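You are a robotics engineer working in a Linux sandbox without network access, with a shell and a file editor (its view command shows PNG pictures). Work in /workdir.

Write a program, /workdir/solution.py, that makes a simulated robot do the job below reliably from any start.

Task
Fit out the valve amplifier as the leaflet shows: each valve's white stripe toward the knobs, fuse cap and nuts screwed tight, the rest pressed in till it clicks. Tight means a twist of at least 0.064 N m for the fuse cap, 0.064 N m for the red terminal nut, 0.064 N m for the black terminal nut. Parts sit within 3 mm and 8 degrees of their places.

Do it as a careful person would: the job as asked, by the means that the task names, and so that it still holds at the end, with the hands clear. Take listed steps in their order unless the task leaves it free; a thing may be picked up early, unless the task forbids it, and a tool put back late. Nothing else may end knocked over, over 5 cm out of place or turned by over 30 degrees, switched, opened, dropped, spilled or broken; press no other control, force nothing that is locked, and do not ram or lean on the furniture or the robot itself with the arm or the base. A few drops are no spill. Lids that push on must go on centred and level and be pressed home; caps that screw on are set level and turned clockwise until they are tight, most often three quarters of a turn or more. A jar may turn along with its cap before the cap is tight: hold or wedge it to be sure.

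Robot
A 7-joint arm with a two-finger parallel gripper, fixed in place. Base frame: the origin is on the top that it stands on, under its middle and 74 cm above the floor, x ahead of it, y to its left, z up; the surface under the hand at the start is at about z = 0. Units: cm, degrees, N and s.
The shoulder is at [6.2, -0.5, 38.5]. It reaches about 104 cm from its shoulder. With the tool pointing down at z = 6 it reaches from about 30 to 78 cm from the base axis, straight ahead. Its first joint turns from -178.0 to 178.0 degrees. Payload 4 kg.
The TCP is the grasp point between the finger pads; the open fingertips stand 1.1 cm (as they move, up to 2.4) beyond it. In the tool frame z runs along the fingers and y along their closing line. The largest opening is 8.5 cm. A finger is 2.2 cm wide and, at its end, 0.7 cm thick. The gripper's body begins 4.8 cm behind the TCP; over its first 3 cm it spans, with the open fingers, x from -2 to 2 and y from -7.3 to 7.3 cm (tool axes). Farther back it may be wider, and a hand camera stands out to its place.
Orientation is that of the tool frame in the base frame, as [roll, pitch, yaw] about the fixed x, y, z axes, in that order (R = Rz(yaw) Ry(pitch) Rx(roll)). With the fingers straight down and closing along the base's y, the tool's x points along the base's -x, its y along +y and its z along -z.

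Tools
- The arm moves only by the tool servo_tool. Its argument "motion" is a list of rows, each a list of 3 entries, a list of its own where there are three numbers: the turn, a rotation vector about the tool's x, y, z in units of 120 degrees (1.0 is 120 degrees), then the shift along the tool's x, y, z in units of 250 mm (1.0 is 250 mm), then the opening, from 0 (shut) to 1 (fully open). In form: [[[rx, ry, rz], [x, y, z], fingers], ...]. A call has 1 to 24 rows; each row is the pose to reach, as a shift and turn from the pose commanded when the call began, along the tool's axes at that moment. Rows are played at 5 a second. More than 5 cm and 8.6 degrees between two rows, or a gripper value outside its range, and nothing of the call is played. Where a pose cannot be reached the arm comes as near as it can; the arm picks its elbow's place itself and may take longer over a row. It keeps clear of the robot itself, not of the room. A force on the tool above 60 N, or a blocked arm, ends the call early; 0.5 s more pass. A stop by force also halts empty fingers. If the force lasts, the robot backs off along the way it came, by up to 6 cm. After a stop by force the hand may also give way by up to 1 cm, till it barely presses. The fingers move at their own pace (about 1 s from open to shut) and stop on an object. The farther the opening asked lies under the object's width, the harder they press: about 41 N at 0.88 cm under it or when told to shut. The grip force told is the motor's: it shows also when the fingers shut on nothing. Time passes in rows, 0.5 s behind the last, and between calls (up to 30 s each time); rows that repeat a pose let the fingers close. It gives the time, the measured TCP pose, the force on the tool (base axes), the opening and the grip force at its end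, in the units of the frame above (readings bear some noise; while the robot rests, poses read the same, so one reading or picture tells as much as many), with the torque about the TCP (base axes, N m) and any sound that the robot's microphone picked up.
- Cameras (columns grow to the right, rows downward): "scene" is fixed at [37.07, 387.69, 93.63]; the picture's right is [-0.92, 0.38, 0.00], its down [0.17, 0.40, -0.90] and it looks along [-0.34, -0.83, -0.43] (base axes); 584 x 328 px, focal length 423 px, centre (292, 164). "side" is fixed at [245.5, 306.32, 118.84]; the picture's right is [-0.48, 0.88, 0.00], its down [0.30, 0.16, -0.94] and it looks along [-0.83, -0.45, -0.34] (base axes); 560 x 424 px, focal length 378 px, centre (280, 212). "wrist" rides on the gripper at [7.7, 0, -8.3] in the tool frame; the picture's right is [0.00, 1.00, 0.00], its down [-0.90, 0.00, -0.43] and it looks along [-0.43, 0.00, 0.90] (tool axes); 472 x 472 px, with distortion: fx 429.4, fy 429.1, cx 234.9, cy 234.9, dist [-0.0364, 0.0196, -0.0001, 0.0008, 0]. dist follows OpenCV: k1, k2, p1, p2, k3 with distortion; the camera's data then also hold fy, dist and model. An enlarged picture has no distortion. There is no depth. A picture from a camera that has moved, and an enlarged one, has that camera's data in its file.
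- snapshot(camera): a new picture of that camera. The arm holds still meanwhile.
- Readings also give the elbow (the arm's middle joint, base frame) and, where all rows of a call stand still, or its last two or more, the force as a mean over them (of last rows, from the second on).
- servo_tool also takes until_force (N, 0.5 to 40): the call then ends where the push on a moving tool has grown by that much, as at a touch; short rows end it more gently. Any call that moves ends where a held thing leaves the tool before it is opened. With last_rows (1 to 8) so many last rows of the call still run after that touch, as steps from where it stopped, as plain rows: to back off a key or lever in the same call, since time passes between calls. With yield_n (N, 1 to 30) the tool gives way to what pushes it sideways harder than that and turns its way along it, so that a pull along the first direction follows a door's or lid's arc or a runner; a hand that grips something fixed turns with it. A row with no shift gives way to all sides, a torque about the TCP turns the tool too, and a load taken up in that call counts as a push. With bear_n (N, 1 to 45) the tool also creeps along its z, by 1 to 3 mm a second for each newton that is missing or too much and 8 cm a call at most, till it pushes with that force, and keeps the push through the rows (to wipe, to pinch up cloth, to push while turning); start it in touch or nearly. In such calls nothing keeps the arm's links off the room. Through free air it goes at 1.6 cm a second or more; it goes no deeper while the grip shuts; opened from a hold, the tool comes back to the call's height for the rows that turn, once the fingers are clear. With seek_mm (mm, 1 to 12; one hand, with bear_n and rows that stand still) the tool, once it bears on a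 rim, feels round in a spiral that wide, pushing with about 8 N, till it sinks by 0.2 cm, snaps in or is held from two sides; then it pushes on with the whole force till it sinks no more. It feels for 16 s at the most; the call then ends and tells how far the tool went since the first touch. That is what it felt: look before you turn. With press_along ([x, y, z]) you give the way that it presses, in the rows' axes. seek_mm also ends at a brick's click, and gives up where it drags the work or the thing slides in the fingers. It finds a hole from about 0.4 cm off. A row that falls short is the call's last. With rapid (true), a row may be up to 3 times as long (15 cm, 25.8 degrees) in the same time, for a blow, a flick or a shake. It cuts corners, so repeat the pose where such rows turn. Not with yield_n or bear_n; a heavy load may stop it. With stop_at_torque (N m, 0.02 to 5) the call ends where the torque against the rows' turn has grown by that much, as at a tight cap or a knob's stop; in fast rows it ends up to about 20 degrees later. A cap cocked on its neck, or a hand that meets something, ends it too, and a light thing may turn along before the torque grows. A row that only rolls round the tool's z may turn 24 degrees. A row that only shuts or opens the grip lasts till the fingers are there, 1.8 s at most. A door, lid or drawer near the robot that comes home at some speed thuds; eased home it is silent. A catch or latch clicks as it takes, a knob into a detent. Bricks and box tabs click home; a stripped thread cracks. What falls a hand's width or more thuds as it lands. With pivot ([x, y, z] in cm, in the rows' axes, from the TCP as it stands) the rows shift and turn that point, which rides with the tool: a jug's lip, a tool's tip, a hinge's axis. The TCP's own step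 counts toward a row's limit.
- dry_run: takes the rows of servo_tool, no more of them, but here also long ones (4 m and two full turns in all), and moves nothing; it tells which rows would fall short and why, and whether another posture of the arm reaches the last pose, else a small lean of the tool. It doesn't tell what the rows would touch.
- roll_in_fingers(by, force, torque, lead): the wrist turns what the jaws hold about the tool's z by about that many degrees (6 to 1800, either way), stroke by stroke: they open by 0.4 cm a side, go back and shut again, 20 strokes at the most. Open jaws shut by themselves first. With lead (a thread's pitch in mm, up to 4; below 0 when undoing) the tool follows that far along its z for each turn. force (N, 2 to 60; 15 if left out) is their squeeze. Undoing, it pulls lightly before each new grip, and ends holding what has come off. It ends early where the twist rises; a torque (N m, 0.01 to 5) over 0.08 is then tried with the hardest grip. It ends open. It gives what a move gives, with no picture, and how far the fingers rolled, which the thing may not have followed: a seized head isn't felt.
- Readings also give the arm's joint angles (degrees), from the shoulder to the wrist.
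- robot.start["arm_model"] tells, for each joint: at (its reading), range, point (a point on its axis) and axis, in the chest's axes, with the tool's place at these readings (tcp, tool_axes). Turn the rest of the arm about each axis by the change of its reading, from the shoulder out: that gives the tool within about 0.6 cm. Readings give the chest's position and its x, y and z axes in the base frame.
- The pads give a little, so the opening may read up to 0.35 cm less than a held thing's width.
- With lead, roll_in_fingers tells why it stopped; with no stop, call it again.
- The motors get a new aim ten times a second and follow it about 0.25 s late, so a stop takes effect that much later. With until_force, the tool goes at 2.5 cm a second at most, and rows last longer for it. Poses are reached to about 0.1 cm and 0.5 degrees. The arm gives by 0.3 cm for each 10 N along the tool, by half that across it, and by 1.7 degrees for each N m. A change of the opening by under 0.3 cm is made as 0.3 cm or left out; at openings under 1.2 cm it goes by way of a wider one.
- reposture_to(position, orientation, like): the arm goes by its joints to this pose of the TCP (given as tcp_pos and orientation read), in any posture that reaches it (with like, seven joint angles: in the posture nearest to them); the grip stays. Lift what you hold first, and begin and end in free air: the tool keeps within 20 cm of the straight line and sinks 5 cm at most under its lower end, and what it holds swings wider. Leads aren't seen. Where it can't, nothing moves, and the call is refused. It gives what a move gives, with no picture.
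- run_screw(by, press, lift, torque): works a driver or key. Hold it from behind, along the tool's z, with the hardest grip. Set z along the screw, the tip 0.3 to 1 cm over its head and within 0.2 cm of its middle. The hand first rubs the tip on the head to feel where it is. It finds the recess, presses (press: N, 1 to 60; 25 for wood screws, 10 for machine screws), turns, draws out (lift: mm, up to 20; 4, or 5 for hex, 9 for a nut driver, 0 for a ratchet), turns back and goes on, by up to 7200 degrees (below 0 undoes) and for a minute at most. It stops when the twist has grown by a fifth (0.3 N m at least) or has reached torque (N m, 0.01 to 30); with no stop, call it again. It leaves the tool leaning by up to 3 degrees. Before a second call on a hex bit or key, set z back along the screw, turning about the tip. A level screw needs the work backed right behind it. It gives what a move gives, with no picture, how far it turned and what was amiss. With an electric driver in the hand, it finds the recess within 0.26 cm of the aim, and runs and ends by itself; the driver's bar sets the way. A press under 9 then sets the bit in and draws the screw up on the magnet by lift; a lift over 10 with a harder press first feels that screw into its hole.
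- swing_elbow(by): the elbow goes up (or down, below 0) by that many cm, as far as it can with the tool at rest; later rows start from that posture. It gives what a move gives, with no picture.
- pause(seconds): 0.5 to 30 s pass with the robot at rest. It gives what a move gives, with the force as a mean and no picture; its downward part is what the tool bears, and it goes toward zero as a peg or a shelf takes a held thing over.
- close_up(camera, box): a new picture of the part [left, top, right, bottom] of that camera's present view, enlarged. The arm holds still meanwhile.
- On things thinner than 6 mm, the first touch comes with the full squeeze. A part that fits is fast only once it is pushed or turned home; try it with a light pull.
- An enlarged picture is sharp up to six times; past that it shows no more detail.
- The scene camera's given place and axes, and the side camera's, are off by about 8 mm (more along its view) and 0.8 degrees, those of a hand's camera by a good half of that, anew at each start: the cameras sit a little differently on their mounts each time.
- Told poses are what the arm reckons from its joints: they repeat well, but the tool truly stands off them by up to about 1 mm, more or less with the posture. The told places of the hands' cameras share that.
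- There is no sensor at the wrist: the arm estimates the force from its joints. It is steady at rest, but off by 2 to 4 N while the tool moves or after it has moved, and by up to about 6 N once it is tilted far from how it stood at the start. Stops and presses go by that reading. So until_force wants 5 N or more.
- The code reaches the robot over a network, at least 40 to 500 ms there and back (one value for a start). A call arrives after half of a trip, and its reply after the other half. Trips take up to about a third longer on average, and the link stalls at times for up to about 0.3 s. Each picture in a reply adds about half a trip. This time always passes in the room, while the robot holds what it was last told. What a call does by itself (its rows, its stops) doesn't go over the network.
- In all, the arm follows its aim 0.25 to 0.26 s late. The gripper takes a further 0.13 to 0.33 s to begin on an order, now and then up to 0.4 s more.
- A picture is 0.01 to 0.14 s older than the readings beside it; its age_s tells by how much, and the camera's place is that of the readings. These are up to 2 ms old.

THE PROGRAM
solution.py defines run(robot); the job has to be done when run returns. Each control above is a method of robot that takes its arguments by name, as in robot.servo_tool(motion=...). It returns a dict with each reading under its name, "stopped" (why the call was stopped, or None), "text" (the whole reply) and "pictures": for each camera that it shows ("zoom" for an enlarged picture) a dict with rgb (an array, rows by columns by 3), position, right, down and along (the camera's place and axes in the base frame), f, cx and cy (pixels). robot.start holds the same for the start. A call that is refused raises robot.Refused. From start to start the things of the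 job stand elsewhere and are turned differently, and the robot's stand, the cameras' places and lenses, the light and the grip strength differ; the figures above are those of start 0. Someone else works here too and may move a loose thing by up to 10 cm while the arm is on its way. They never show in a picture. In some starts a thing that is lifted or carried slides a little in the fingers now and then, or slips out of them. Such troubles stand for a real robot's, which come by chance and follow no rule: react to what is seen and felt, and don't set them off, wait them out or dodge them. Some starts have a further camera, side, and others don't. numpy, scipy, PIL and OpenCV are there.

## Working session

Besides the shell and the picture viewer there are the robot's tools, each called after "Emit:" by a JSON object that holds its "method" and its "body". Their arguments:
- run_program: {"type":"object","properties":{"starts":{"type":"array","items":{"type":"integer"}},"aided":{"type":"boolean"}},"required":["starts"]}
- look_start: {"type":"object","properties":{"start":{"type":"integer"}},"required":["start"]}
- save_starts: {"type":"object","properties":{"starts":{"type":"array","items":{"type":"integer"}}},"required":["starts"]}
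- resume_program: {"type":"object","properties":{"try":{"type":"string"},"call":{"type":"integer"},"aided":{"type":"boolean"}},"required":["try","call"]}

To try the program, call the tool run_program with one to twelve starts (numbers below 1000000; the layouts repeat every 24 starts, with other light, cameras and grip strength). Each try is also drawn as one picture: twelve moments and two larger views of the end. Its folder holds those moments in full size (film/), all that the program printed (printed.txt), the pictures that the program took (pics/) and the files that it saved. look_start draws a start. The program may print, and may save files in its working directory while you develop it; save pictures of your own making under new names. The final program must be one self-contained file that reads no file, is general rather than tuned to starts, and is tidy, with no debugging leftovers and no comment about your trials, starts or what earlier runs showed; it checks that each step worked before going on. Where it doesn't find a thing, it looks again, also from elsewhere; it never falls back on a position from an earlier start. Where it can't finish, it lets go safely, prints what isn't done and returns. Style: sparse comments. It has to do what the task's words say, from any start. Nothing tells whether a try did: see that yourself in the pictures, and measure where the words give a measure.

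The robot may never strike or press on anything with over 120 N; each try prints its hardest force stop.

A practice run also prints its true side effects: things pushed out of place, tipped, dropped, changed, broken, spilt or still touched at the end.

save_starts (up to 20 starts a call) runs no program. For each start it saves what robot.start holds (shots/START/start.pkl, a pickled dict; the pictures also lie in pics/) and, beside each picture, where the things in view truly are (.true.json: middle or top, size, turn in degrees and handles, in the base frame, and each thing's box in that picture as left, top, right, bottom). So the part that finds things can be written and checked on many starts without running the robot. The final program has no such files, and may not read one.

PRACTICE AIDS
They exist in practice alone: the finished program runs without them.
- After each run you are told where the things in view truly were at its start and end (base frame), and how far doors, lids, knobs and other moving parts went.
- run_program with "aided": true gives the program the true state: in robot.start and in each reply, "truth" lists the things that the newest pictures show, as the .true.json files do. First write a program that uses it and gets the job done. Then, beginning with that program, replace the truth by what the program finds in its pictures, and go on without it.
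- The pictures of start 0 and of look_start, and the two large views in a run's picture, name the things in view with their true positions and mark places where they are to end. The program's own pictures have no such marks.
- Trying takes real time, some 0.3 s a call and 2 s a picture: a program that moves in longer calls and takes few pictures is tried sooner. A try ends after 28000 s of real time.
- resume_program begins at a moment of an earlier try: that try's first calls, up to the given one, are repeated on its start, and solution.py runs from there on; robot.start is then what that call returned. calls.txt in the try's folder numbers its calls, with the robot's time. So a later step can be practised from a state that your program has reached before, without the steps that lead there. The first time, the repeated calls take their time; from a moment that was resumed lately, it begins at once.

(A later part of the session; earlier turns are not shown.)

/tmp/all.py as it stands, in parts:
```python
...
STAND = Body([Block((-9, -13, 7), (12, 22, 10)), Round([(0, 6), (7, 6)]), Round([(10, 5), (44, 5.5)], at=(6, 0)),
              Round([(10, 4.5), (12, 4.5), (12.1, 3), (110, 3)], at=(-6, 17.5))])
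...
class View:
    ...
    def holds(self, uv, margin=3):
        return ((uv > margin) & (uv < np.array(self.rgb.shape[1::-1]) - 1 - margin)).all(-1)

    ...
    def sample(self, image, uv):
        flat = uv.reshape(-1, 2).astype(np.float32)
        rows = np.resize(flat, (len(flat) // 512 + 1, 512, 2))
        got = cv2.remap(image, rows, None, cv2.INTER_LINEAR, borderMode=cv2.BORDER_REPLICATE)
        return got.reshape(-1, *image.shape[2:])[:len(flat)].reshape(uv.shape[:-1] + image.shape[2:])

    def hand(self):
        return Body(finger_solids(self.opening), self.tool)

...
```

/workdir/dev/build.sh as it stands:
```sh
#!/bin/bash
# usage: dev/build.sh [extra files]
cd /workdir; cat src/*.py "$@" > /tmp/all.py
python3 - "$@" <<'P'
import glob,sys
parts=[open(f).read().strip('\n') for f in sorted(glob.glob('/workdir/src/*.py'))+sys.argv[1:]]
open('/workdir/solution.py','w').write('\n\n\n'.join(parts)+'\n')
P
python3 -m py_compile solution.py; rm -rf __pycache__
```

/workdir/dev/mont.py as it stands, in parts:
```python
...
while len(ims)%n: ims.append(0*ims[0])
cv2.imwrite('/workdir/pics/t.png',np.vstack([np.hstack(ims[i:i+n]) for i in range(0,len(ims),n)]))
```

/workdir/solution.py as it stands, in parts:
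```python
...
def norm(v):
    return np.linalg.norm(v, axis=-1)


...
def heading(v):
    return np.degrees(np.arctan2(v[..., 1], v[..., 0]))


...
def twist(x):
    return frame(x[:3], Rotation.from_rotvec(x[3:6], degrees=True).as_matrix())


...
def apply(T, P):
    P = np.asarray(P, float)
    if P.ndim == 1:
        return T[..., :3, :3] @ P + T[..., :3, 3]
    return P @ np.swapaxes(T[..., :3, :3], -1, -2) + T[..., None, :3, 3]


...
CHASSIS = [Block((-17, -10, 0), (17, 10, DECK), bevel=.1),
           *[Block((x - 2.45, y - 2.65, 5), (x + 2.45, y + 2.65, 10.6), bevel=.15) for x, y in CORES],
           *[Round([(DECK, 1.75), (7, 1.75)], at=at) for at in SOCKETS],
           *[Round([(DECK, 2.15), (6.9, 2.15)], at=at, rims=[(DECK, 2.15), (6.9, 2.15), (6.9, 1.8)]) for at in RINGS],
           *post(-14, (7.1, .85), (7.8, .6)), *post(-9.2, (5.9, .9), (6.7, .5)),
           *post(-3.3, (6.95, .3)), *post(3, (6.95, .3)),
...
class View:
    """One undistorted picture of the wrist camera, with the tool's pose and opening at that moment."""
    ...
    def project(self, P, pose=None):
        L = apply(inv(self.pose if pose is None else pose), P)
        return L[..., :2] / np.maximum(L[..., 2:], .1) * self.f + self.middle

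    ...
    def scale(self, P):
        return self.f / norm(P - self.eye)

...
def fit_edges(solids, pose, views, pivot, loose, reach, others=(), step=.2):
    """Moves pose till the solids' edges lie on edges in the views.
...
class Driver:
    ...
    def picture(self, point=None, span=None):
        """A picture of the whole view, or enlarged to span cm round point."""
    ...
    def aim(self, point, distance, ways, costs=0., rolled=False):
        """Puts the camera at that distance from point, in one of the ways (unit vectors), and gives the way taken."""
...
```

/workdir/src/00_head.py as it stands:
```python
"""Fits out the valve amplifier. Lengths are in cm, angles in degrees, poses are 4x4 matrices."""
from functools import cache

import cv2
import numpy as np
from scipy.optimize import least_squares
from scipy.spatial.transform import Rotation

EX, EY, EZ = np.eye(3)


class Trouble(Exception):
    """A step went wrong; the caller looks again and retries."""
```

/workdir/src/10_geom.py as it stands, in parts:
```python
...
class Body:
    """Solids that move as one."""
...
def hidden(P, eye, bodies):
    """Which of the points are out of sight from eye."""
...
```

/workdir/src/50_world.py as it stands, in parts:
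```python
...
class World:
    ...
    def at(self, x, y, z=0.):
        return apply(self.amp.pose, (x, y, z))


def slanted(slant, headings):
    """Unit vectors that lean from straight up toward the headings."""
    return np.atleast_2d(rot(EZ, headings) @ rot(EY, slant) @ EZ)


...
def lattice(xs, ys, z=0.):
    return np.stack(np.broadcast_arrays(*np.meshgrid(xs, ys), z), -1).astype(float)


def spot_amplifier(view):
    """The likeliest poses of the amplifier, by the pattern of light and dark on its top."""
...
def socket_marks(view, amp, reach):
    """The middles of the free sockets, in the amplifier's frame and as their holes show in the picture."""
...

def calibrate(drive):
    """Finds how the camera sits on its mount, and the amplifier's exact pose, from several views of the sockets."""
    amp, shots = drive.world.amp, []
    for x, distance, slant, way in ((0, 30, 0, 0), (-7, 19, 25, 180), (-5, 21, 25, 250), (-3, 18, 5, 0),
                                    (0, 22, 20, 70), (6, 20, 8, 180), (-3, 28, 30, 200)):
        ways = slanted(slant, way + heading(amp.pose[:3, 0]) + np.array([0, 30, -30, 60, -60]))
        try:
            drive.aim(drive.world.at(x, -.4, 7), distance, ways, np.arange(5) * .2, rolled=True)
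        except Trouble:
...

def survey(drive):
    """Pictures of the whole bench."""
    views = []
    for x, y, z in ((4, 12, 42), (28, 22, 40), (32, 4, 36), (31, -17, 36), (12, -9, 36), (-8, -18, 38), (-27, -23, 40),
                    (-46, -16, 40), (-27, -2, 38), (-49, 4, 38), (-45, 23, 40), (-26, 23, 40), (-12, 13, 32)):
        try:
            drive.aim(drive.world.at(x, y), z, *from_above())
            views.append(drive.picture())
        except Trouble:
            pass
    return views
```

Emit:
{"method": "run_program", "body": {"starts": [11,12,13,14,15,16,17,18,19], "aided": true}}

```text
start 11: the program ran to its end; ended at 93 s after 43 calls; force stops 0; side effects: none; picture: runs/020_start11/film.png
truly, at the start (base frame, cm): transformer cover middle [37.7, -6.7, 2.9], turned 0.0 degrees; transformer cover middle [53.6, -17.4, 2.9], turned -130.0 degrees; capacitor middle [17.6, -11.5, 1.8], turned -89.0 degrees; capacitor middle [42.0, -16.7, 1.8], turned 169.0 degrees; black terminal nut middle [44.5, 10.4, 0.9], turned -74.0 degrees; small knob middle [44.8, 3.2, 0.9], turned 135.0 degrees; small valve middle [29.2, 43.2, 1.4], turned 158.0 degrees; small valve middle [58.6, 50.1, 1.4], turned -123.0 degrees; valve shield middle [48.0, 45.5, 2.1], turned -98.0 degrees; valve shield middle [21.8, 43.7, 2.1], turned 82.0 degrees; medium valve middle [9.1, 45.5, 1.8], turned 119.0 degrees; large valve middle [44.2, 60.8, 2.1], turned -101.0 degrees; large valve middle [17.0, 60.3, 2.0], turned -146.0 degrees; leaflet middle [58.4, 19.0, 13.3], turned -90.0 degrees; amplifier chassis middle [31.0, 19.0, 5.3], turned -90.0 degrees
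truly, at the end (base frame, cm): fuse middle [34.4, 42.2, 1.6], turned -90.0 degrees; transformer cover middle [37.7, -6.7, 2.9], turned 0.0 degrees; transformer cover middle [53.6, -17.4, 2.9], turned -130.0 degrees; capacitor middle [17.6, -11.5, 1.8], turned -89.0 degrees; capacitor middle [42.0, -16.7, 1.8], turned 169.0 degrees; small valve middle [29.2, 43.2, 1.4], turned 158.0 degrees; valve shield middle [48.0, 45.5, 2.1], turned -98.0 degrees; valve shield middle [21.8, 43.7, 2.1], turned 82.0 degrees; medium valve middle [9.1, 45.5, 1.8], turned 119.0 degrees; large valve middle [44.2, 60.8, 2.1], turned -101.0 degrees; large valve middle [17.0, 60.3, 2.0], turned -146.0 degrees; leaflet middle [58.4, 19.0, 13.3], turned -90.0 degrees; valve holder middle [38.0, 49.0, 0.8], turned -90.0 degrees; amplifier chassis middle [31.0, 19.0, 5.3], turned -90.0 degrees; orange knob middle [25.0, 63.4, 0.8], turned -90.0 degrees; tailpiece middle [41.0, 69.2, 0.6], turned -90.0 degrees
1 8 21 [30.98 19.1  -0.04] -89.85 [-0.13 -0.45  0.09 -0.16 -0.05 -0.22]

start 12: the program ran to its end; ended at 108 s after 44 calls; force stops 0; side effects: none; picture: runs/020_start12/film.png
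truly, at the start (base frame, cm): transformer cover middle [22.2, -54.5, 2.9], turned -90.0 degrees; small valve middle [44.4, 8.2, 1.4], turned 77.0 degrees; valve shield middle [74.7, -9.9, 2.1], turned 36.0 degrees; valve shield middle [43.0, 30.4, 2.1], turned -79.0 degrees; large valve middle [66.3, 16.0, 2.2], turned 148.0 degrees; large valve middle [61.6, -3.5, 2.1], turned -41.0 degrees; orange knob middle [59.0, 23.6, 0.8], turned -135.0 degrees; black knob middle [63.1, 27.7, 0.8], turned -135.0 degrees; black knob middle [61.2, 33.6, 0.8], turned -135.0 degrees; switch tip middle [63.2, 19.4, 0.9], turned -135.0 degrees; cap nut middle [67.3, 23.5, 0.8], turned -135.0 degrees; orange knob middle [67.2, 31.8, 0.8], turned -135.0 degrees; valve holder middle [58.0, 4.2, 0.8], turned -135.0 degrees; thumb wheel middle [68.3, 14.5, 0.4], turned -135.0 degrees; cap nut middle [71.4, 27.6, 0.8], turned -135.0 degrees; tailpiece middle [74.4, 16.4, 0.6], turned -136.0 degrees
truly, at the end (base frame, cm): transformer cover middle [22.2, -54.5, 2.9], turned -90.0 degrees; small valve middle [44.7, -20.7, 1.4], turned -78.0 degrees; small valve middle [44.4, 8.2, 1.4], turned 77.0 degrees; valve shield middle [74.7, -9.9, 2.1], turned 36.0 degrees; valve shield middle [43.0, 30.4, 2.1], turned -79.0 degrees; medium valve middle [51.5, -11.7, 1.8], turned 109.0 degrees; large valve middle [66.3, 16.0, 2.2], turned 148.0 degrees; large valve middle [61.6, -3.5, 2.1], turned -41.0 degrees; leaflet middle [51.2, -31.4, 13.3], turned -135.0 degrees; valve holder middle [58.0, 4.2, 0.8], turned -135.0 degrees; amplifier chassis middle [31.8, -12.0, 5.3], turned -135.0 degrees; tailpiece middle [74.4, 16.4, 0.6], turned -136.0 degrees
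1 8 21 [ 3.179e+01 -1.200e+01 -1.000e-02] -135.05 [-0.36 -0.28 -0.83  0.12  0.3   0.09]

start 13: the program ran to its end; ended at 129 s after 43 calls; force stops 0; side effects: none; picture: runs/020_start13/film.png
truly, at the start (base frame, cm): fuse middle [34.4, 42.2, 1.6], turned -90.0 degrees; transformer cover middle [35.4, -15.0, 2.9], turned 71.0 degrees; lamp lens middle [28.0, 41.0, 0.8], turned 131.0 degrees; small knob middle [45.0, 17.4, 0.9], turned 56.0 degrees; small valve middle [40.4, 59.9, 1.4], turned -92.0 degrees; small valve middle [52.8, 62.6, 1.4], turned -86.0 degrees; valve shield middle [11.7, 32.1, 2.1], turned -165.0 degrees; valve shield middle [6.9, 53.1, 2.1], turned -167.0 degrees; medium valve middle [24.3, 49.1, 1.8], turned 43.0 degrees; large valve middle [50.5, 43.8, 2.0], turned 96.0 degrees; large valve middle [51.2, 51.4, 2.0], turned 101.0 degrees; valve holder middle [38.0, 49.0, 0.8], turned -90.0 degrees; amplifier chassis middle [31.0, 19.0, 5.3], turned -90.0 degrees; orange knob middle [25.0, 63.4, 0.8], turned -90.0 degrees; switch tip middle [31.0, 63.4, 0.9], turned -90.0 degrees; thumb wheel middle [38.0, 63.5, 0.4], turned -90.0 degrees
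truly, at the end (base frame, cm): fuse middle [34.4, 42.2, 1.6], turned -90.0 degrees; transformer cover middle [35.4, -15.0, 2.9], turned 71.0 degrees; small knob middle [45.0, 17.4, 0.9], turned 56.0 degrees; small valve middle [40.4, 59.9, 1.4], turned -92.0 degrees; valve shield middle [11.7, 32.1, 2.1], turned -165.0 degrees; valve shield middle [6.9, 53.1, 2.1], turned -167.0 degrees; medium valve middle [24.3, 49.1, 1.8], turned 43.0 degrees; large valve middle [50.5, 43.8, 2.0], turned 96.0 degrees; large valve middle [51.2, 51.4, 2.0], turned 101.0 degrees; leaflet middle [58.4, 19.0, 13.3], turned -90.0 degrees; valve holder middle [38.0, 49.0, 0.8], turned -90.0 degrees; amplifier chassis middle [31.0, 19.0, 5.3], turned -90.0 degrees; tailpiece middle [41.0, 69.2, 0.6], turned -90.0 degrees
1 8 21 [30.92 18.99  0.07] -90.06 [ 0.09 -0.38  0.42  0.03  0.11  0.13]

start 14: the program ran to its end; ended at 120 s after 44 calls; force stops 0; side effects: none; picture: runs/020_start14/film.png
truly, at the start (base frame, cm): transformer cover middle [18.0, -36.0, 2.9], turned -69.0 degrees; transformer cover middle [24.2, -48.4, 2.9], turned -25.0 degrees; valve shield middle [31.8, 27.6, 2.1], turned 127.0 degrees; valve shield middle [42.3, 18.8, 4.9], turned -120.0 degrees; medium valve middle [40.4, 10.3, 5.0], turned -28.0 degrees; large valve middle [68.7, -6.2, 2.0], turned -72.0 degrees; large valve middle [23.2, 15.2, 2.0], turned 87.0 degrees; leaflet middle [47.6, -27.8, 13.3], turned -135.0 degrees; amplifier chassis middle [28.3, -8.5, 5.3], turned -135.0 degrees
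truly, at the end (base frame, cm): fuse middle [45.3, 9.2, 1.6], turned -133.0 degrees; transformer cover middle [18.0, -36.0, 2.9], turned -69.0 degrees; transformer cover middle [24.2, -48.4, 2.9], turned -25.0 degrees; capacitor middle [37.5, -18.3, 1.8], turned -120.0 degrees; small valve middle [50.2, -1.2, 1.4], turned -124.0 degrees; valve shield middle [31.8, 27.6, 2.1], turned 127.0 degrees; valve shield middle [42.3, 18.8, 4.9], turned -120.0 degrees; medium valve middle [40.4, 10.3, 5.0], turned -28.0 degrees; large valve middle [68.7, -6.2, 2.0], turned -72.0 degrees; large valve middle [23.2, 15.2, 2.0], turned 87.0 degrees; leaflet middle [47.6, -27.8, 13.3], turned -135.0 degrees; amplifier chassis middle [28.3, -8.5, 5.3], turned -135.0 degrees; valve holder middle [52.5, 11.7, 0.8], turned -133.0 degrees; tailpiece middle [70.9, 19.9, 0.6], turned -135.0 degrees
1 8 21 [28.27 -8.48 -0.04] -135.0 [ 0.25 -0.21 -0.01 -0.14 -0.6   0.22]

start 15: the program ran to its end; ended at 90 s after 44 calls; force stops 0; side effects: none; picture: runs/020_start15/film.png
truly, at the start (base frame, cm): fuse middle [50.6, 2.0, 1.6], turned -135.0 degrees; transformer cover middle [10.7, -45.4, 2.9], turned -136.0 degrees; lamp lens middle [49.6, 18.9, 0.8], turned -5.0 degrees; small valve middle [44.9, 14.5, 4.2], turned -150.0 degrees; small valve middle [47.7, 8.4, 1.4], turned -65.0 degrees; valve shield middle [51.0, 30.4, 2.1], turned 74.0 degrees; valve shield middle [31.0, 15.6, 2.1], turned 45.0 degrees; medium valve middle [72.9, 7.4, 1.8], turned -131.0 degrees; large valve middle [64.8, -6.3, 2.0], turned 174.0 degrees; large valve middle [70.7, -1.5, 2.0], turned -176.0 degrees; valve holder middle [58.0, 4.2, 0.8], turned -135.0 degrees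; switch tip middle [63.2, 19.4, 0.9], turned -135.0 degrees; thumb wheel middle [68.2, 14.5, 0.4], turned -135.0 degrees; orange knob middle [59.0, 23.6, 0.8], turned -135.0 degrees; thumb wheel middle [72.2, 12.7, 0.4], turned -126.0 degrees; cap nut middle [67.3, 23.5, 0.8], turned -135.0 degrees
truly, at the end (base frame, cm): transformer cover middle [10.7, -45.4, 2.9], turned -136.0 degrees; small valve middle [44.9, 14.5, 4.2], turned -150.0 degrees; small valve middle [47.7, 8.4, 1.4], turned -65.0 degrees; valve shield middle [51.0, 30.4, 2.1], turned 74.0 degrees; valve shield middle [31.0, 15.6, 2.1], turned 45.0 degrees; medium valve middle [72.9, 7.4, 1.8], turned -131.0 degrees; large valve middle [64.8, -6.3, 2.0], turned 174.0 degrees; large valve middle [70.7, -1.5, 2.0], turned -176.0 degrees; leaflet middle [49.4, -30.4, 13.3], turned -133.0 degrees; valve holder middle [58.0, 4.2, 0.8], turned -135.0 degrees; amplifier chassis middle [31.8, -12.0, 5.3], turned -135.0 degrees; tailpiece middle [74.4, 16.4, 0.6], turned -135.0 degrees
1 8 21 [ 3.186e+01 -1.198e+01 -3.000e-02] -135.06 [ 0.22 -0.12 -0.59  0.05  0.06  0.18]

start 16: the program ran to its end; ended at 102 s after 43 calls; force stops 0; side effects: none; picture: runs/020_start16/film.png
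truly, at the start (base frame, cm): fuse middle [43.6, 2.0, 1.6], turned -135.0 degrees; transformer cover middle [5.3, -24.9, 2.9], turned -12.0 degrees; lamp lens middle [44.2, -10.9, 0.8], turned -175.0 degrees; small valve middle [29.7, 24.1, 1.4], turned -39.0 degrees; small valve middle [58.3, 6.8, 4.6], turned 47.0 degrees; valve shield middle [35.9, 32.5, 2.1], turned 78.0 degrees; valve shield middle [46.8, 19.1, 2.1], turned 156.0 degrees; medium valve middle [18.1, 7.5, 1.8], turned -85.0 degrees; large valve middle [69.7, 4.9, 2.0], turned 119.0 degrees; large valve middle [62.3, -5.8, 2.0], turned -108.0 degrees; valve holder middle [50.9, 4.2, 0.8], turned -135.0 degrees; orange knob middle [51.9, 23.6, 0.8], turned -135.0 degrees; switch tip middle [56.1, 19.4, 0.9], turned -135.0 degrees; thumb wheel middle [61.2, 14.5, 0.4], turned -135.0 degrees; black knob middle [56.0, 27.7, 0.8], turned -135.0 degrees; cap nut middle [60.2, 23.5, 0.8], turned -135.0 degrees
truly, at the end (base frame, cm): fuse middle [43.6, 2.0, 1.6], turned -135.0 degrees; transformer cover middle [5.3, -24.9, 2.9], turned -12.0 degrees; lamp lens middle [44.2, -10.9, 0.8], turned -175.0 degrees; small valve middle [58.3, 6.8, 4.6], turned 47.0 degrees; valve shield middle [35.9, 32.5, 2.1], turned 78.0 degrees; valve shield middle [46.8, 19.1, 2.1], turned 156.0 degrees; medium valve middle [18.1, 7.5, 1.8], turned -85.0 degrees; large valve middle [69.7, 4.9, 2.0], turned 119.0 degrees; large valve middle [62.3, -5.8, 2.0], turned -108.0 degrees; leaflet middle [44.1, -31.4, 13.3], turned -135.0 degrees; amplifier chassis middle [24.7, -12.0, 5.3], turned -135.0 degrees; valve holder middle [50.9, 4.2, 0.8], turned -135.0 degrees
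1 8 21 [ 2.469e+01 -1.197e+01 -2.000e-02] -135.15 [0.17 0.25 0.26 0.16 0.07 0.18]

start 17: the program ran to its end; ended at 94 s after 44 calls; force stops 0; side effects: none; picture: runs/020_start17/film.png
truly, at the start (base frame, cm): transformer cover middle [20.5, -37.8, 2.9], turned 156.0 degrees; transformer cover middle [30.9, -50.9, 2.9], turned 149.0 degrees; fuse cap middle [24.5, -45.2, 1.2], turned -145.0 degrees; valve shield middle [45.6, 32.9, 2.1], turned 108.0 degrees; valve shield middle [22.5, 5.8, 2.1], turned 75.0 degrees; medium valve middle [40.5, 24.2, 1.8], turned -60.0 degrees; large valve middle [65.1, -4.7, 2.0], turned 162.0 degrees; large valve middle [41.2, -22.3, 2.0], turned -64.0 degrees; leaflet middle [51.2, -31.4, 13.3], turned -135.0 degrees; amplifier chassis middle [31.8, -12.0, 5.3], turned -135.0 degrees
truly, at the end (base frame, cm): fuse middle [47.8, 4.1, 1.6], turned -137.0 degrees; valve shield middle [45.6, 32.9, 2.1], turned 108.0 degrees; valve shield middle [22.5, 5.8, 2.1], turned 75.0 degrees; medium valve middle [40.5, 24.2, 1.8], turned -60.0 degrees; large valve middle [65.1, -4.7, 2.0], turned 162.0 degrees; large valve middle [41.2, -22.3, 2.0], turned -64.0 degrees; leaflet middle [51.2, -31.4, 13.3], turned -135.0 degrees; valve holder middle [55.2, 6.1, 0.8], turned -137.0 degrees; amplifier chassis middle [31.8, -12.0, 5.3], turned -135.0 degrees; tailpiece middle [74.4, 16.4, 0.6], turned -135.0 degrees
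1 8 21 [ 3.183e+01 -1.198e+01 -3.000e-02] -134.87 [-0.32 -0.06 -0.17 -0.28 -0.02 -0.12]

start 18: the program ran to its end; ended at 123 s after 43 calls; force stops 0; side effects: none; picture: runs/020_start18/film.png
truly, at the start (base frame, cm): fuse middle [35.8, 39.5, 1.6], turned -94.0 degrees; transformer cover middle [40.6, -23.6, 2.9], turned 40.0 degrees; lamp lens middle [20.3, 62.4, 0.8], turned 76.0 degrees; small valve middle [15.8, 37.9, 1.4], turned -161.0 degrees; small valve middle [30.0, 47.1, 1.4], turned -7.0 degrees; valve shield middle [14.7, 56.0, 2.1], turned -82.0 degrees; valve shield middle [10.2, 25.7, 2.1], turned 42.0 degrees; medium valve middle [24.7, 44.1, 1.8], turned -1.0 degrees; large valve middle [48.6, 53.7, 2.0], turned -3.0 degrees; large valve middle [52.1, 43.5, 2.0], turned -49.0 degrees; orange knob middle [25.0, 58.4, 0.8], turned -90.0 degrees; black knob middle [19.5, 67.0, 0.8], turned -90.0 degrees; black knob middle [25.0, 64.2, 0.8], turned -90.0 degrees; switch tip middle [31.0, 58.4, 0.9], turned -90.0 degrees; orange knob middle [25.0, 70.0, 0.8], turned -90.0 degrees; valve holder middle [39.8, 46.0, 0.8], turned -94.0 degrees
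truly, at the end (base frame, cm): fuse middle [35.8, 39.5, 1.6], turned -94.0 degrees; transformer cover middle [40.6, -23.6, 2.9], turned 40.0 degrees; valve shield middle [14.7, 56.0, 2.1], turned -82.0 degrees; valve shield middle [10.2, 25.7, 2.1], turned 42.0 degrees; medium valve middle [24.7, 44.1, 1.8], turned -1.0 degrees; large valve middle [48.6, 53.7, 2.0], turned -3.0 degrees; large valve middle [52.1, 43.5, 2.0], turned -49.0 degrees; leaflet middle [58.4, 14.0, 13.3], turned -90.0 degrees; amplifier chassis middle [31.0, 14.0, 5.3], turned -90.0 degrees; valve holder middle [39.8, 46.0, 0.8], turned -94.0 degrees
1 8 21 [ 3.120e+01  1.399e+01 -3.000e-02] -91.11 [ 0.44 -0.28  0.49 -0.91  0.34  1.07]

start 19: the program ran to its end; ended at 106 s after 45 calls; force stops 0; side effects: none; picture: runs/020_start19/film.png
truly, at the start (base frame, cm): fuse middle [54.2, 5.5, 1.6], turned -135.0 degrees; transformer cover middle [18.8, -40.5, 2.9], turned -47.0 degrees; valve shield middle [83.0, -0.1, 2.1], turned -31.0 degrees; valve shield middle [55.6, 17.1, 2.1], turned 39.0 degrees; medium valve middle [69.6, -2.4, 1.8], turned -61.0 degrees; large valve middle [48.4, 11.6, 2.0], turned -133.0 degrees; large valve middle [59.3, 0.4, 6.3], turned -135.0 degrees; leaflet middle [52.5, -28.3, 13.3], turned -135.0 degrees; amplifier chassis middle [35.4, -8.5, 5.3], turned -135.0 degrees; valve holder middle [61.5, 7.8, 0.8], turned -135.0 degrees
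truly, at the end (base frame, cm): fuse middle [54.2, 5.5, 1.6], turned -135.0 degrees; transformer cover middle [18.8, -40.5, 2.9], turned -47.0 degrees; valve shield middle [83.0, -0.1, 2.1], turned -31.0 degrees; valve shield middle [55.6, 17.1, 2.1], turned 39.0 degrees; medium valve middle [69.6, -2.4, 1.8], turned -61.0 degrees; large valve middle [48.4, 11.6, 2.0], turned -133.0 degrees; large valve middle [59.3, 0.4, 6.3], turned -135.0 degrees; leaflet middle [52.5, -28.3, 13.3], turned -135.0 degrees; valve holder middle [61.5, 7.8, 0.8], turned -135.0 degrees; amplifier chassis middle [35.4, -8.5, 5.3], turned -135.0 degrees; tailpiece middle [77.9, 19.9, 0.6], turned -135.0 degrees
1 8 21 [35.37 -8.47 -0.05] -135.07 [ 0.34 -0.31 -0.16 -0.43 -0.24  0.36]
```

```bash
cd /workdir
python3 - <<'E'
s=open('/workdir/src/50_world.py').read()
a=s.index('def calibrate'); b=s.index('def survey')
s=s[:a]+'''def fit_mount(amp, mount, views, reach):
    """How the camera sits on its mount, and the amplifier's pose, that agree best with the sockets in the views."""
    shots = [(view, *map(np.array, zip(*marks))) for view in views if (marks := socket_marks(view, amp, reach))]

    def posed(x):
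        return amp @ twist([*x[6:9], 0, 0, x[9]])

    def misses(x):
        out = [x[:6] / [.4, .4, .7, .5, .5, .5], x[6:10] / 2, [posed(x)[2, 3] / .04], x[10:] / .04]
        for (view, P, uv), sag in zip(shots, x[10:].reshape(-1, 3)):
            W = apply(posed(x), P) + sag
            out.append((view.project(W, view.told @ twist(x[:6])) - uv).ravel() / view.scale(W[0]) / .015)
        return np.hstack(out)

    x = least_squares(misses, np.r_[mount, np.zeros(4 + 3 * len(shots))], loss="soft_l1", f_scale=2).x
    return posed(x), x[:6], len(shots)


def calibrate(drive, views):
    amp = drive.world.amp
    for x, distance, slant, way in ((0, 30, 0, 0), (-3, 28, 30, 200), (0, 22, 20, 70), (6, 20, 8, 180),
                                    (-3, 18, 5, 0), (-5, 21, 25, 250), (-7, 19, 25, 180)):
        amp.pose, drive.mount[:], _ = fit_mount(amp.pose, drive.mount, views, 1.5 if len(views) < 4 else .6)
        ways = slanted(slant, way + heading(amp.pose[:3, 0]) + np.array([0, 30, -30, 60, -60]))
        with suppress(Trouble):
            drive.aim(drive.world.at(x, -.4, 7), distance, ways, np.arange(5) * .2, rolled=True)
            views.append(drive.picture())
    for reach in (.6, .3):
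        amp.pose, drive.mount[:], used = fit_mount(amp.pose, drive.mount, views, reach)
    if used < 4:
        raise Trouble("the sockets aren't in sight")


'''+s[b:]
open('/workdir/src/50_world.py','w').write(s)
s=open('/workdir/src/00_head.py').read().replace('from functools','from contextlib import suppress\nfrom functools')
open('/workdir/src/00_head.py','w').write(s)
E
cat > dev/off.py <<'E'
import glob,pickle,sys,time,os
for f in sorted(glob.glob('/workdir/src/*.py')): exec(compile(open(f).read(),f,'exec'))
np.set_printoptions(precision=2,suppress=True,linewidth=170)
RUN={int(d.split('start')[1]):d for d in glob.glob('/workdir/runs/018_*')+glob.glob('/workdir/runs/019_*')+glob.glob('/workdir/runs/020_*')}
def load(n,cal=True):
    d=pickle.load(open(RUN[n]+'/data.pkl','rb')); m=np.zeros(6)
    if cal: d['amp'],m=pickle.load(open('/workdir/dev/cal.pkl','rb'))[n]
    d['mount']=m; d['views']=[View(p,T,w,m) for p,T,w,q in d['shots']]
    T=[]
    for t in d['truth']:
        if not any(u['name']==t['name'] and norm(np.subtract(u['centre'],t['centre']))<1 for u in T): T.append(t)
    d['truth']=T
    return d
def sheet(ims,n,f='/workdir/pics/t.png'):
    ims=[np.ascontiguousarray(np.clip(i,0,255).astype('u1')) for i in ims]
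    while len(ims)%n: ims.append(0*ims[0])
    cv2.imwrite(f,np.vstack([np.hstack(ims[i:i+n]) for i in range(0,len(ims),n)])[...,::-1])
E
cat > /tmp/c.py <<'E'
exec(open('/workdir/dev/off.py').read())
C={}
for n in range(20):
    d=load(n,False); V=d['views']; m=d['mount']; t0=time.time()
    for pose in spot_amplifier(V[0]):
        pose,share=fit_edges(CHASSIS,pose,[V[0]],pose,[2,2,.01,.01,.01,4],1.2,step=.4); k=len(socket_marks(V[0],pose,.4))
        if share>.4 and k>=2: break
    order=[0,1,7,5,6,4,3,2]; W=[V[i] for i in order]
    for j in range(1,8): pose,m[:],_=fit_mount(pose,m,W[:j],1.5 if j<4 else .6)
    for r in(.6,.3): pose,m[:],u=fit_mount(pose,m,W,r)
    e=np.array([(v.project(apply(pose,P))-uv)/v.scale(apply(pose,P)) for v in W for P,uv in socket_marks(v,pose,.3)])
    c=[t for t in d['truth'] if 'chassis' in t['name']][0]
    print(n,round(share,2),k,u,apply(pose,[0,.05,0])-[*c['centre'][:2],0],round(heading(pose[:3,0])-c['yaw'],2),m,len(e),np.sqrt((e**2).mean()).round(3),abs(e).max().round(2),round(time.time()-t0,1))
    C[n]=(pose,m)
pickle.dump(C,open('/workdir/dev/cal.pkl','wb'))
E
python3 /tmp/c.py
```

```text
0 0.87 5 8 [ 0.05  0.03 -0.04] -0.01 [-0.38 -0.19  0.21  0.35 -0.39  0.04] 30 0.024 0.05 4.7
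1 0.89 5 8 [ 0.03  0.04 -0.03] -0.04 [-0.45 -0.33 -0.21  0.09  0.3   0.54] 32 0.034 0.07 4.6
2 0.77 4 8 [ 0.16 -0.07 -0.02] 0.25 [-0.27 -0.25  0.12  0.6  -0.18  0.02] 28 0.035 0.08 4.9
3 0.58 5 8 [ 0.04 -0.04 -0.03] -0.16 [-0.27  0.21 -1.55 -0.34  0.47 -0.23] 34 0.015 0.03 4.9
4 0.86 5 8 [ 0.    0.01 -0.01] -0.08 [ 0.13 -0.27  0.07 -0.03  0.33 -0.3 ] 30 0.019 0.05 4.9
5 0.9 5 8 [ 0.02 -0.   -0.02] -0.1 [ 0.14 -0.03 -0.11 -0.03 -0.18  0.12] 31 0.017 0.05 5.1
6 0.76 5 8 [-0.04 -0.08 -0.02] -0.26 [-0.34  0.37 -0.53 -0.18  0.18  0.23] 30 0.029 0.07 4.7
7 0.73 4 8 [ 0.04  0.01 -0.  ] -0.07 [ 0.07  0.09 -0.41  0.2   0.58  0.31] 30 0.015 0.05 4.4
8 0.71 5 8 [ 0.04  0.03 -0.01] -0.02 [ 0.18  0.66  0.54  0.56 -0.22  0.32] 30 0.021 0.05 5.0
9 0.61 4 8 [ 0.07 -0.   -0.02] 0.08 [ 0.22 -0.01 -0.94  0.22  0.15  0.03] 30 0.021 0.06 4.5
10 0.72 4 8 [ 0.1   0.05 -0.03] 0.11 [-0.16 -0.09  0.63  0.14 -0.03 -0.16] 30 0.02 0.05 5.1
11 0.88 5 8 [ 0.03  0.09 -0.03] 0.13 [-0.13 -0.44  0.09 -0.13 -0.06 -0.19] 31 0.025 0.07 5.4
12 0.62 4 8 [ 0.02 -0.04 -0.01] -0.02 [-0.38 -0.31 -0.84  0.08  0.34  0.07] 30 0.015 0.04 5.0
13 0.82 4 8 [-0.04 -0.01  0.02] -0.06 [ 0.11 -0.35  0.47  0.14  0.08  0.11] 28 0.022 0.05 4.6
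14 0.86 5 8 [-0.   -0.02 -0.03] 0.08 [ 0.26 -0.24 -0.   -0.19 -0.66  0.13] 33 0.021 0.05 5.0
15 0.63 4 8 [ 0.1  -0.01 -0.02] -0.12 [ 0.25 -0.11 -0.59  0.08 -0.02  0.24] 30 0.015 0.03 4.5
16 0.77 4 8 [ 0.03 -0.01 -0.02] -0.07 [0.17 0.23 0.25 0.14 0.08 0.08] 33 0.018 0.05 5.1
17 0.86 5 8 [ 0.06 -0.02 -0.02] 0.16 [-0.36 -0.04 -0.19 -0.23  0.06 -0.17] 33 0.018 0.04 5.0
18 0.82 5 8 [ 0.12 -0.   -0.03] 0.1 [ 0.51 -0.21  0.54 -0.51  0.3  -0.19] 31 0.021 0.06 5.1
19 0.86 5 8 [ 0.01 -0.01 -0.04] 0.07 [ 0.32 -0.31 -0.17 -0.43 -0.19  0.22] 33 0.019 0.05 5.3
```

```bash
cd /workdir && cat > /tmp/c.py <<'E'
exec(open('/workdir/dev/off.py').read())
names=['fuse cap','black terminal nut','red terminal nut','small knob','large knob','lamp lens','fuse','black knob','orange knob','cap nut','switch tip','thumb wheel']
ims=[];cnt={}
rows={k:[] for k in names}
for n in range(20):
    d=load(n); V=d['views'][8:]
    from collections import Counter
    c=Counter(t['name'] for t in d['truth']); 
    need={'transformer cover':2,'capacitor':2,'fuse':1,'fuse cap':1,'red terminal nut':1,'black terminal nut':1,'lamp lens':1,'large knob':1,'small knob':1,'small valve':2,'valve shield':2,'medium valve':1,'large valve':2}
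    miss={k:c[k] for k in need if c[k]!=need[k]}
    if miss: print(n,miss)
    for k in names:
        t=[t for t in d['truth'] if t['name']==k]
        im=np.zeros((78,78,3))
        if t:
            P=np.array(t[0]['centre']); vs=[v for v in V if v.holds(v.project(P),20) and not hidden(P[None],v.eye,[v.hand(),Body(CHASSIS,d['amp']),STAND])[0]]
            if vs:
                v=min(vs,key=lambda v:norm(v.eye-P)); g=lattice(*[np.linspace(-2.3,2.3,78)*v.scale(P)]*2)[...,:2]
                im=v.sample(v.rgb,v.project(P)+g)
        rows[k].append(im)
sheet(sum(rows.values(),[]),20)
print({t['name']:t['size'] for t in d['truth']})
E
python3 /tmp/c.py
```

```text
{'fuse': [0.6, 0.6, 3.2], 'transformer cover': [5.6, 6.0, 5.8], 'capacitor': [3.5, 3.5, 6.2], 'fuse cap': [2.2, 2.2, 2.3], 'red terminal nut': [1.9, 1.9, 1.7], 'lamp lens': [1.8, 1.8, 1.5], 'large knob': [3.4, 3.4, 1.8], 'small valve': [2.9, 2.9, 8.4], 'valve shield': [4.1, 4.1, 9.8], 'medium valve': [3.8, 3.6, 10.0], 'large valve': [4.5, 4.3, 11.7], 'amplifier chassis': [34.0, 20.0, 10.6], 'leaflet': [42.0, 19.3, 26.5], 'valve holder': [18.6, 12.2, 1.6], 'thumb wheel': [2.2, 2.2, 0.8], 'tailpiece': [1.8, 10.4, 1.2], 'small knob': [2.4, 2.4, 1.8], 'black terminal nut': [1.9, 1.9, 1.7], 'black knob': [2.5, 2.5, 1.6], 'orange knob': [2.5, 2.5, 1.6], 'switch tip': [1.2, 1.2, 1.8], 'cap nut': [2.2, 2.2, 1.6], 'guitar bridge': [1.4, 9.0, 1.3]}
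```

View /workdir/pics/t.png

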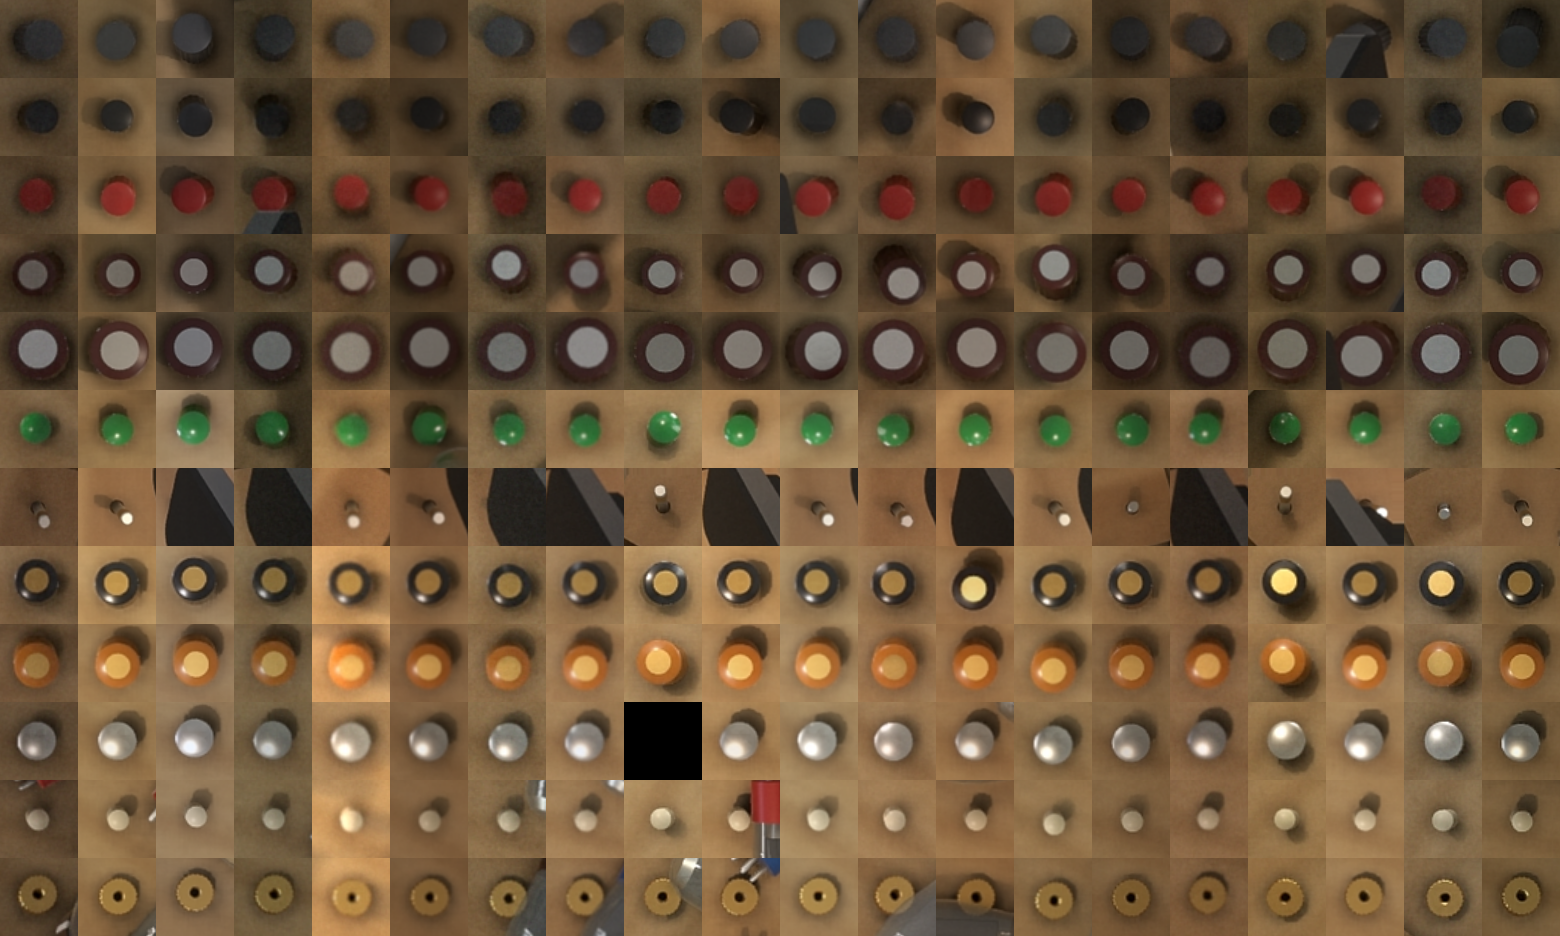

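```bash
cd /workdir && cat > /tmp/c.py <<'E'
exec(open('/workdir/dev/off.py').read())
names=['transformer cover','capacitor','small valve','medium valve','large valve','valve shield']
rows={k:[] for k in names}
for n in (0,1,3,8,12,14,16,18):
    d=load(n); V=d['views'][8:]
    for k in names:
        t=[t for t in d['truth'] if t['name']==k]
        P=np.array(t[0]['centre']); vs=[v for v in V if v.holds(v.project(P),50) and v.project(P)[1]<300]or V
        v=min(vs,key=lambda v:norm(v.eye-P)); g=lattice(*[np.linspace(-7.5,7.5,180)*v.scale(P)]*2)[...,:2]
        rows[k].append(v.sample(v.rgb,v.project(P)+g))
sheet(sum(rows.values(),[]),8)
out=pickle.load(open('runs/011_start4/out.pkl','rb')); print([(i,o['tag']) for i,o in enumerate(out)][11:])
out=pickle.load(open('runs/010_start4/out.pkl','rb')); print([(i,o['tag']) for i,o in enumerate(out)])
for n in range(20):
    d=load(n); print(n,[(t['name'][:7],t['tilt'],t['centre'][2]) for t in d['truth'] if (t['name'] in names[1:] and not(t['tilt'] in(86,88,90,91) and t['centre'][2]<2.15)) or (t['name'] not in names[1:] and t['tilt']>2)])
E
python3 /tmp/c.py
```

```text
[(11, 'cap'), (12, 'cap'), (13, 'lk'), (14, 'lk'), (15, 'red'), (16, 'red'), (17, 'sk'), (18, 'sk'), (19, 'cov'), (20, 'cov'), (21, 'capa'), (22, 'capa'), (23, 'blk'), (24, 'blk'), (25, 'lens'), (26, 'lens')]
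[(0, 'mv'), (1, 'mv'), (2, 'sv'), (3, 'lv'), (4, 'sh'), (5, 'hold'), (6, 'ch'), (7, 'ch'), (8, 'ch'), (9, 'ch'), (10, 'ch')]
0 [('large v', 0, 5.9)]
1 [('medium ', 94, 2.0)]
2 [('large v', 85, 2.1), ('large v', 0, 6.3)]
3 []
4 []
5 [('large v', 0, 6.3)]
6 [('medium ', 87, 1.8), ('large v', 85, 2.0)]
7 []
8 []
9 [('medium ', 87, 1.8), ('capacit', 0, 3.1)]
10 []
11 [('large v', 85, 2.1)]
12 [('large v', 92, 2.2), ('large v', 85, 2.1)]
13 []
14 [('valve s', 0, 4.9), ('medium ', 0, 5.0)]
15 [('small v', 0, 4.2), ('medium ', 87, 1.8)]
16 [('small v', 0, 4.6)]
17 []
18 [('capacit', 0, 3.1)]
19 [('large v', 0, 6.3)]
```

View /workdir/pics/t.png

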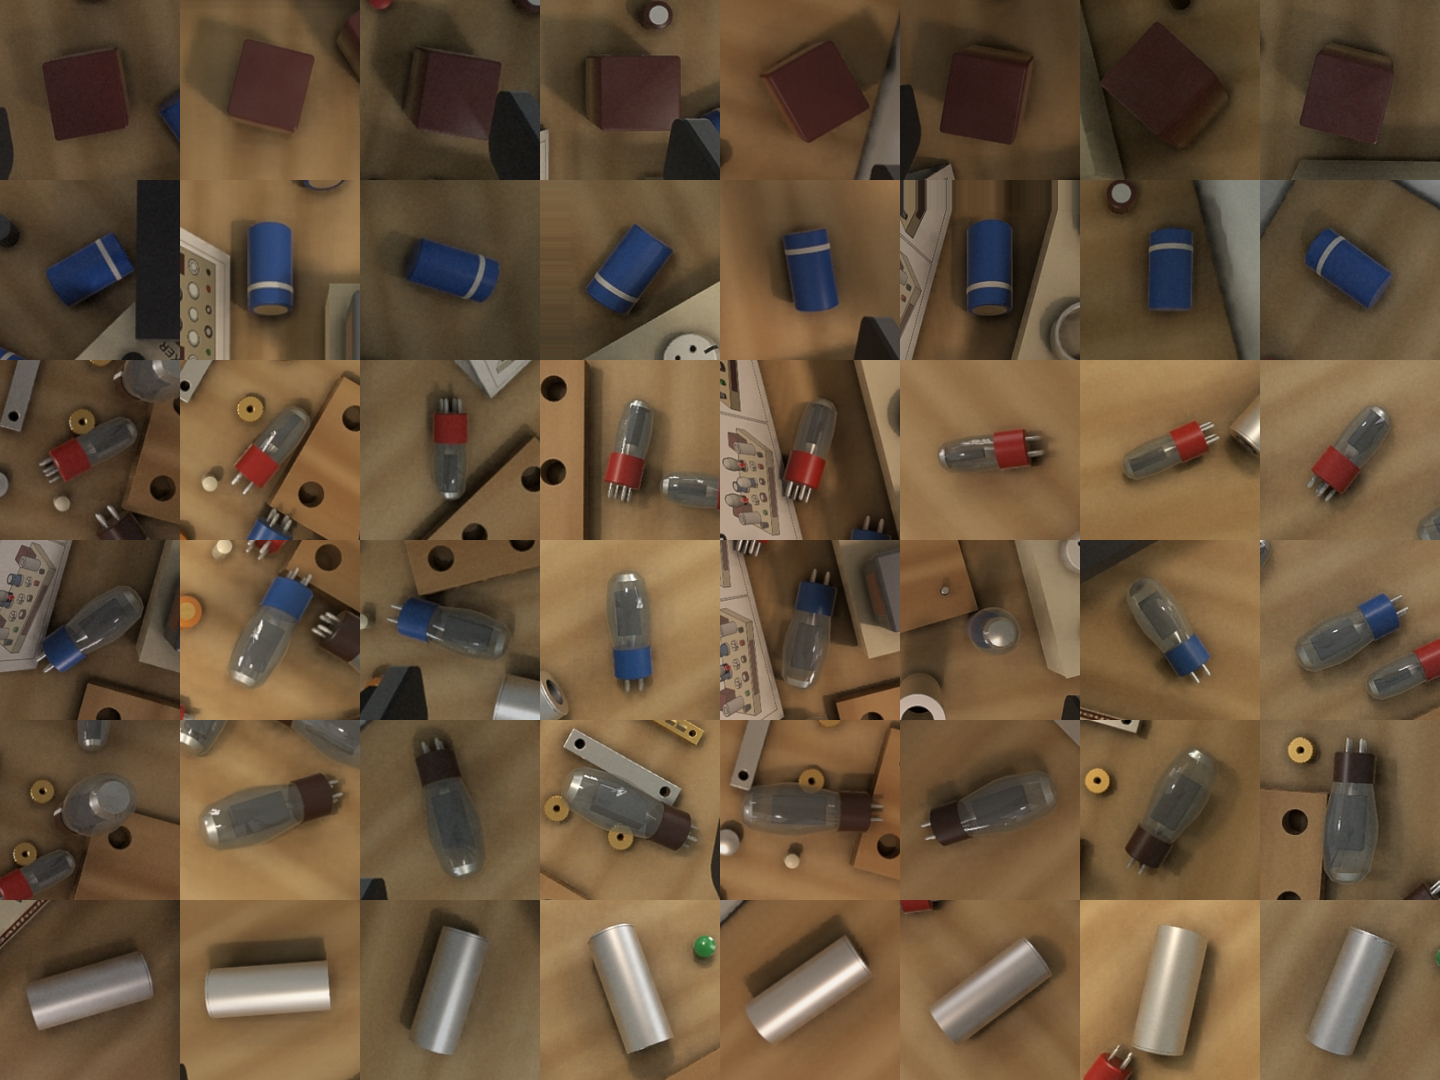

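```bash
cd /workdir && python3 - <<'E'
import pickle,cv2,numpy as np
a=pickle.load(open('runs/011_start4/out.pkl','rb')); b=pickle.load(open('runs/010_start4/out.pkl','rb'))
ims=[cv2.resize(o['pic']['rgb'][::-1,::-1,::-1],(380,380)) for o in (a[21],a[22],b[4],b[5],b[0],b[2],a[19],a[25])]
cv2.imwrite('pics/t.png',np.vstack([np.hstack(ims[:4]),np.hstack(ims[4:])]))
E
```

```text
(no output)
```

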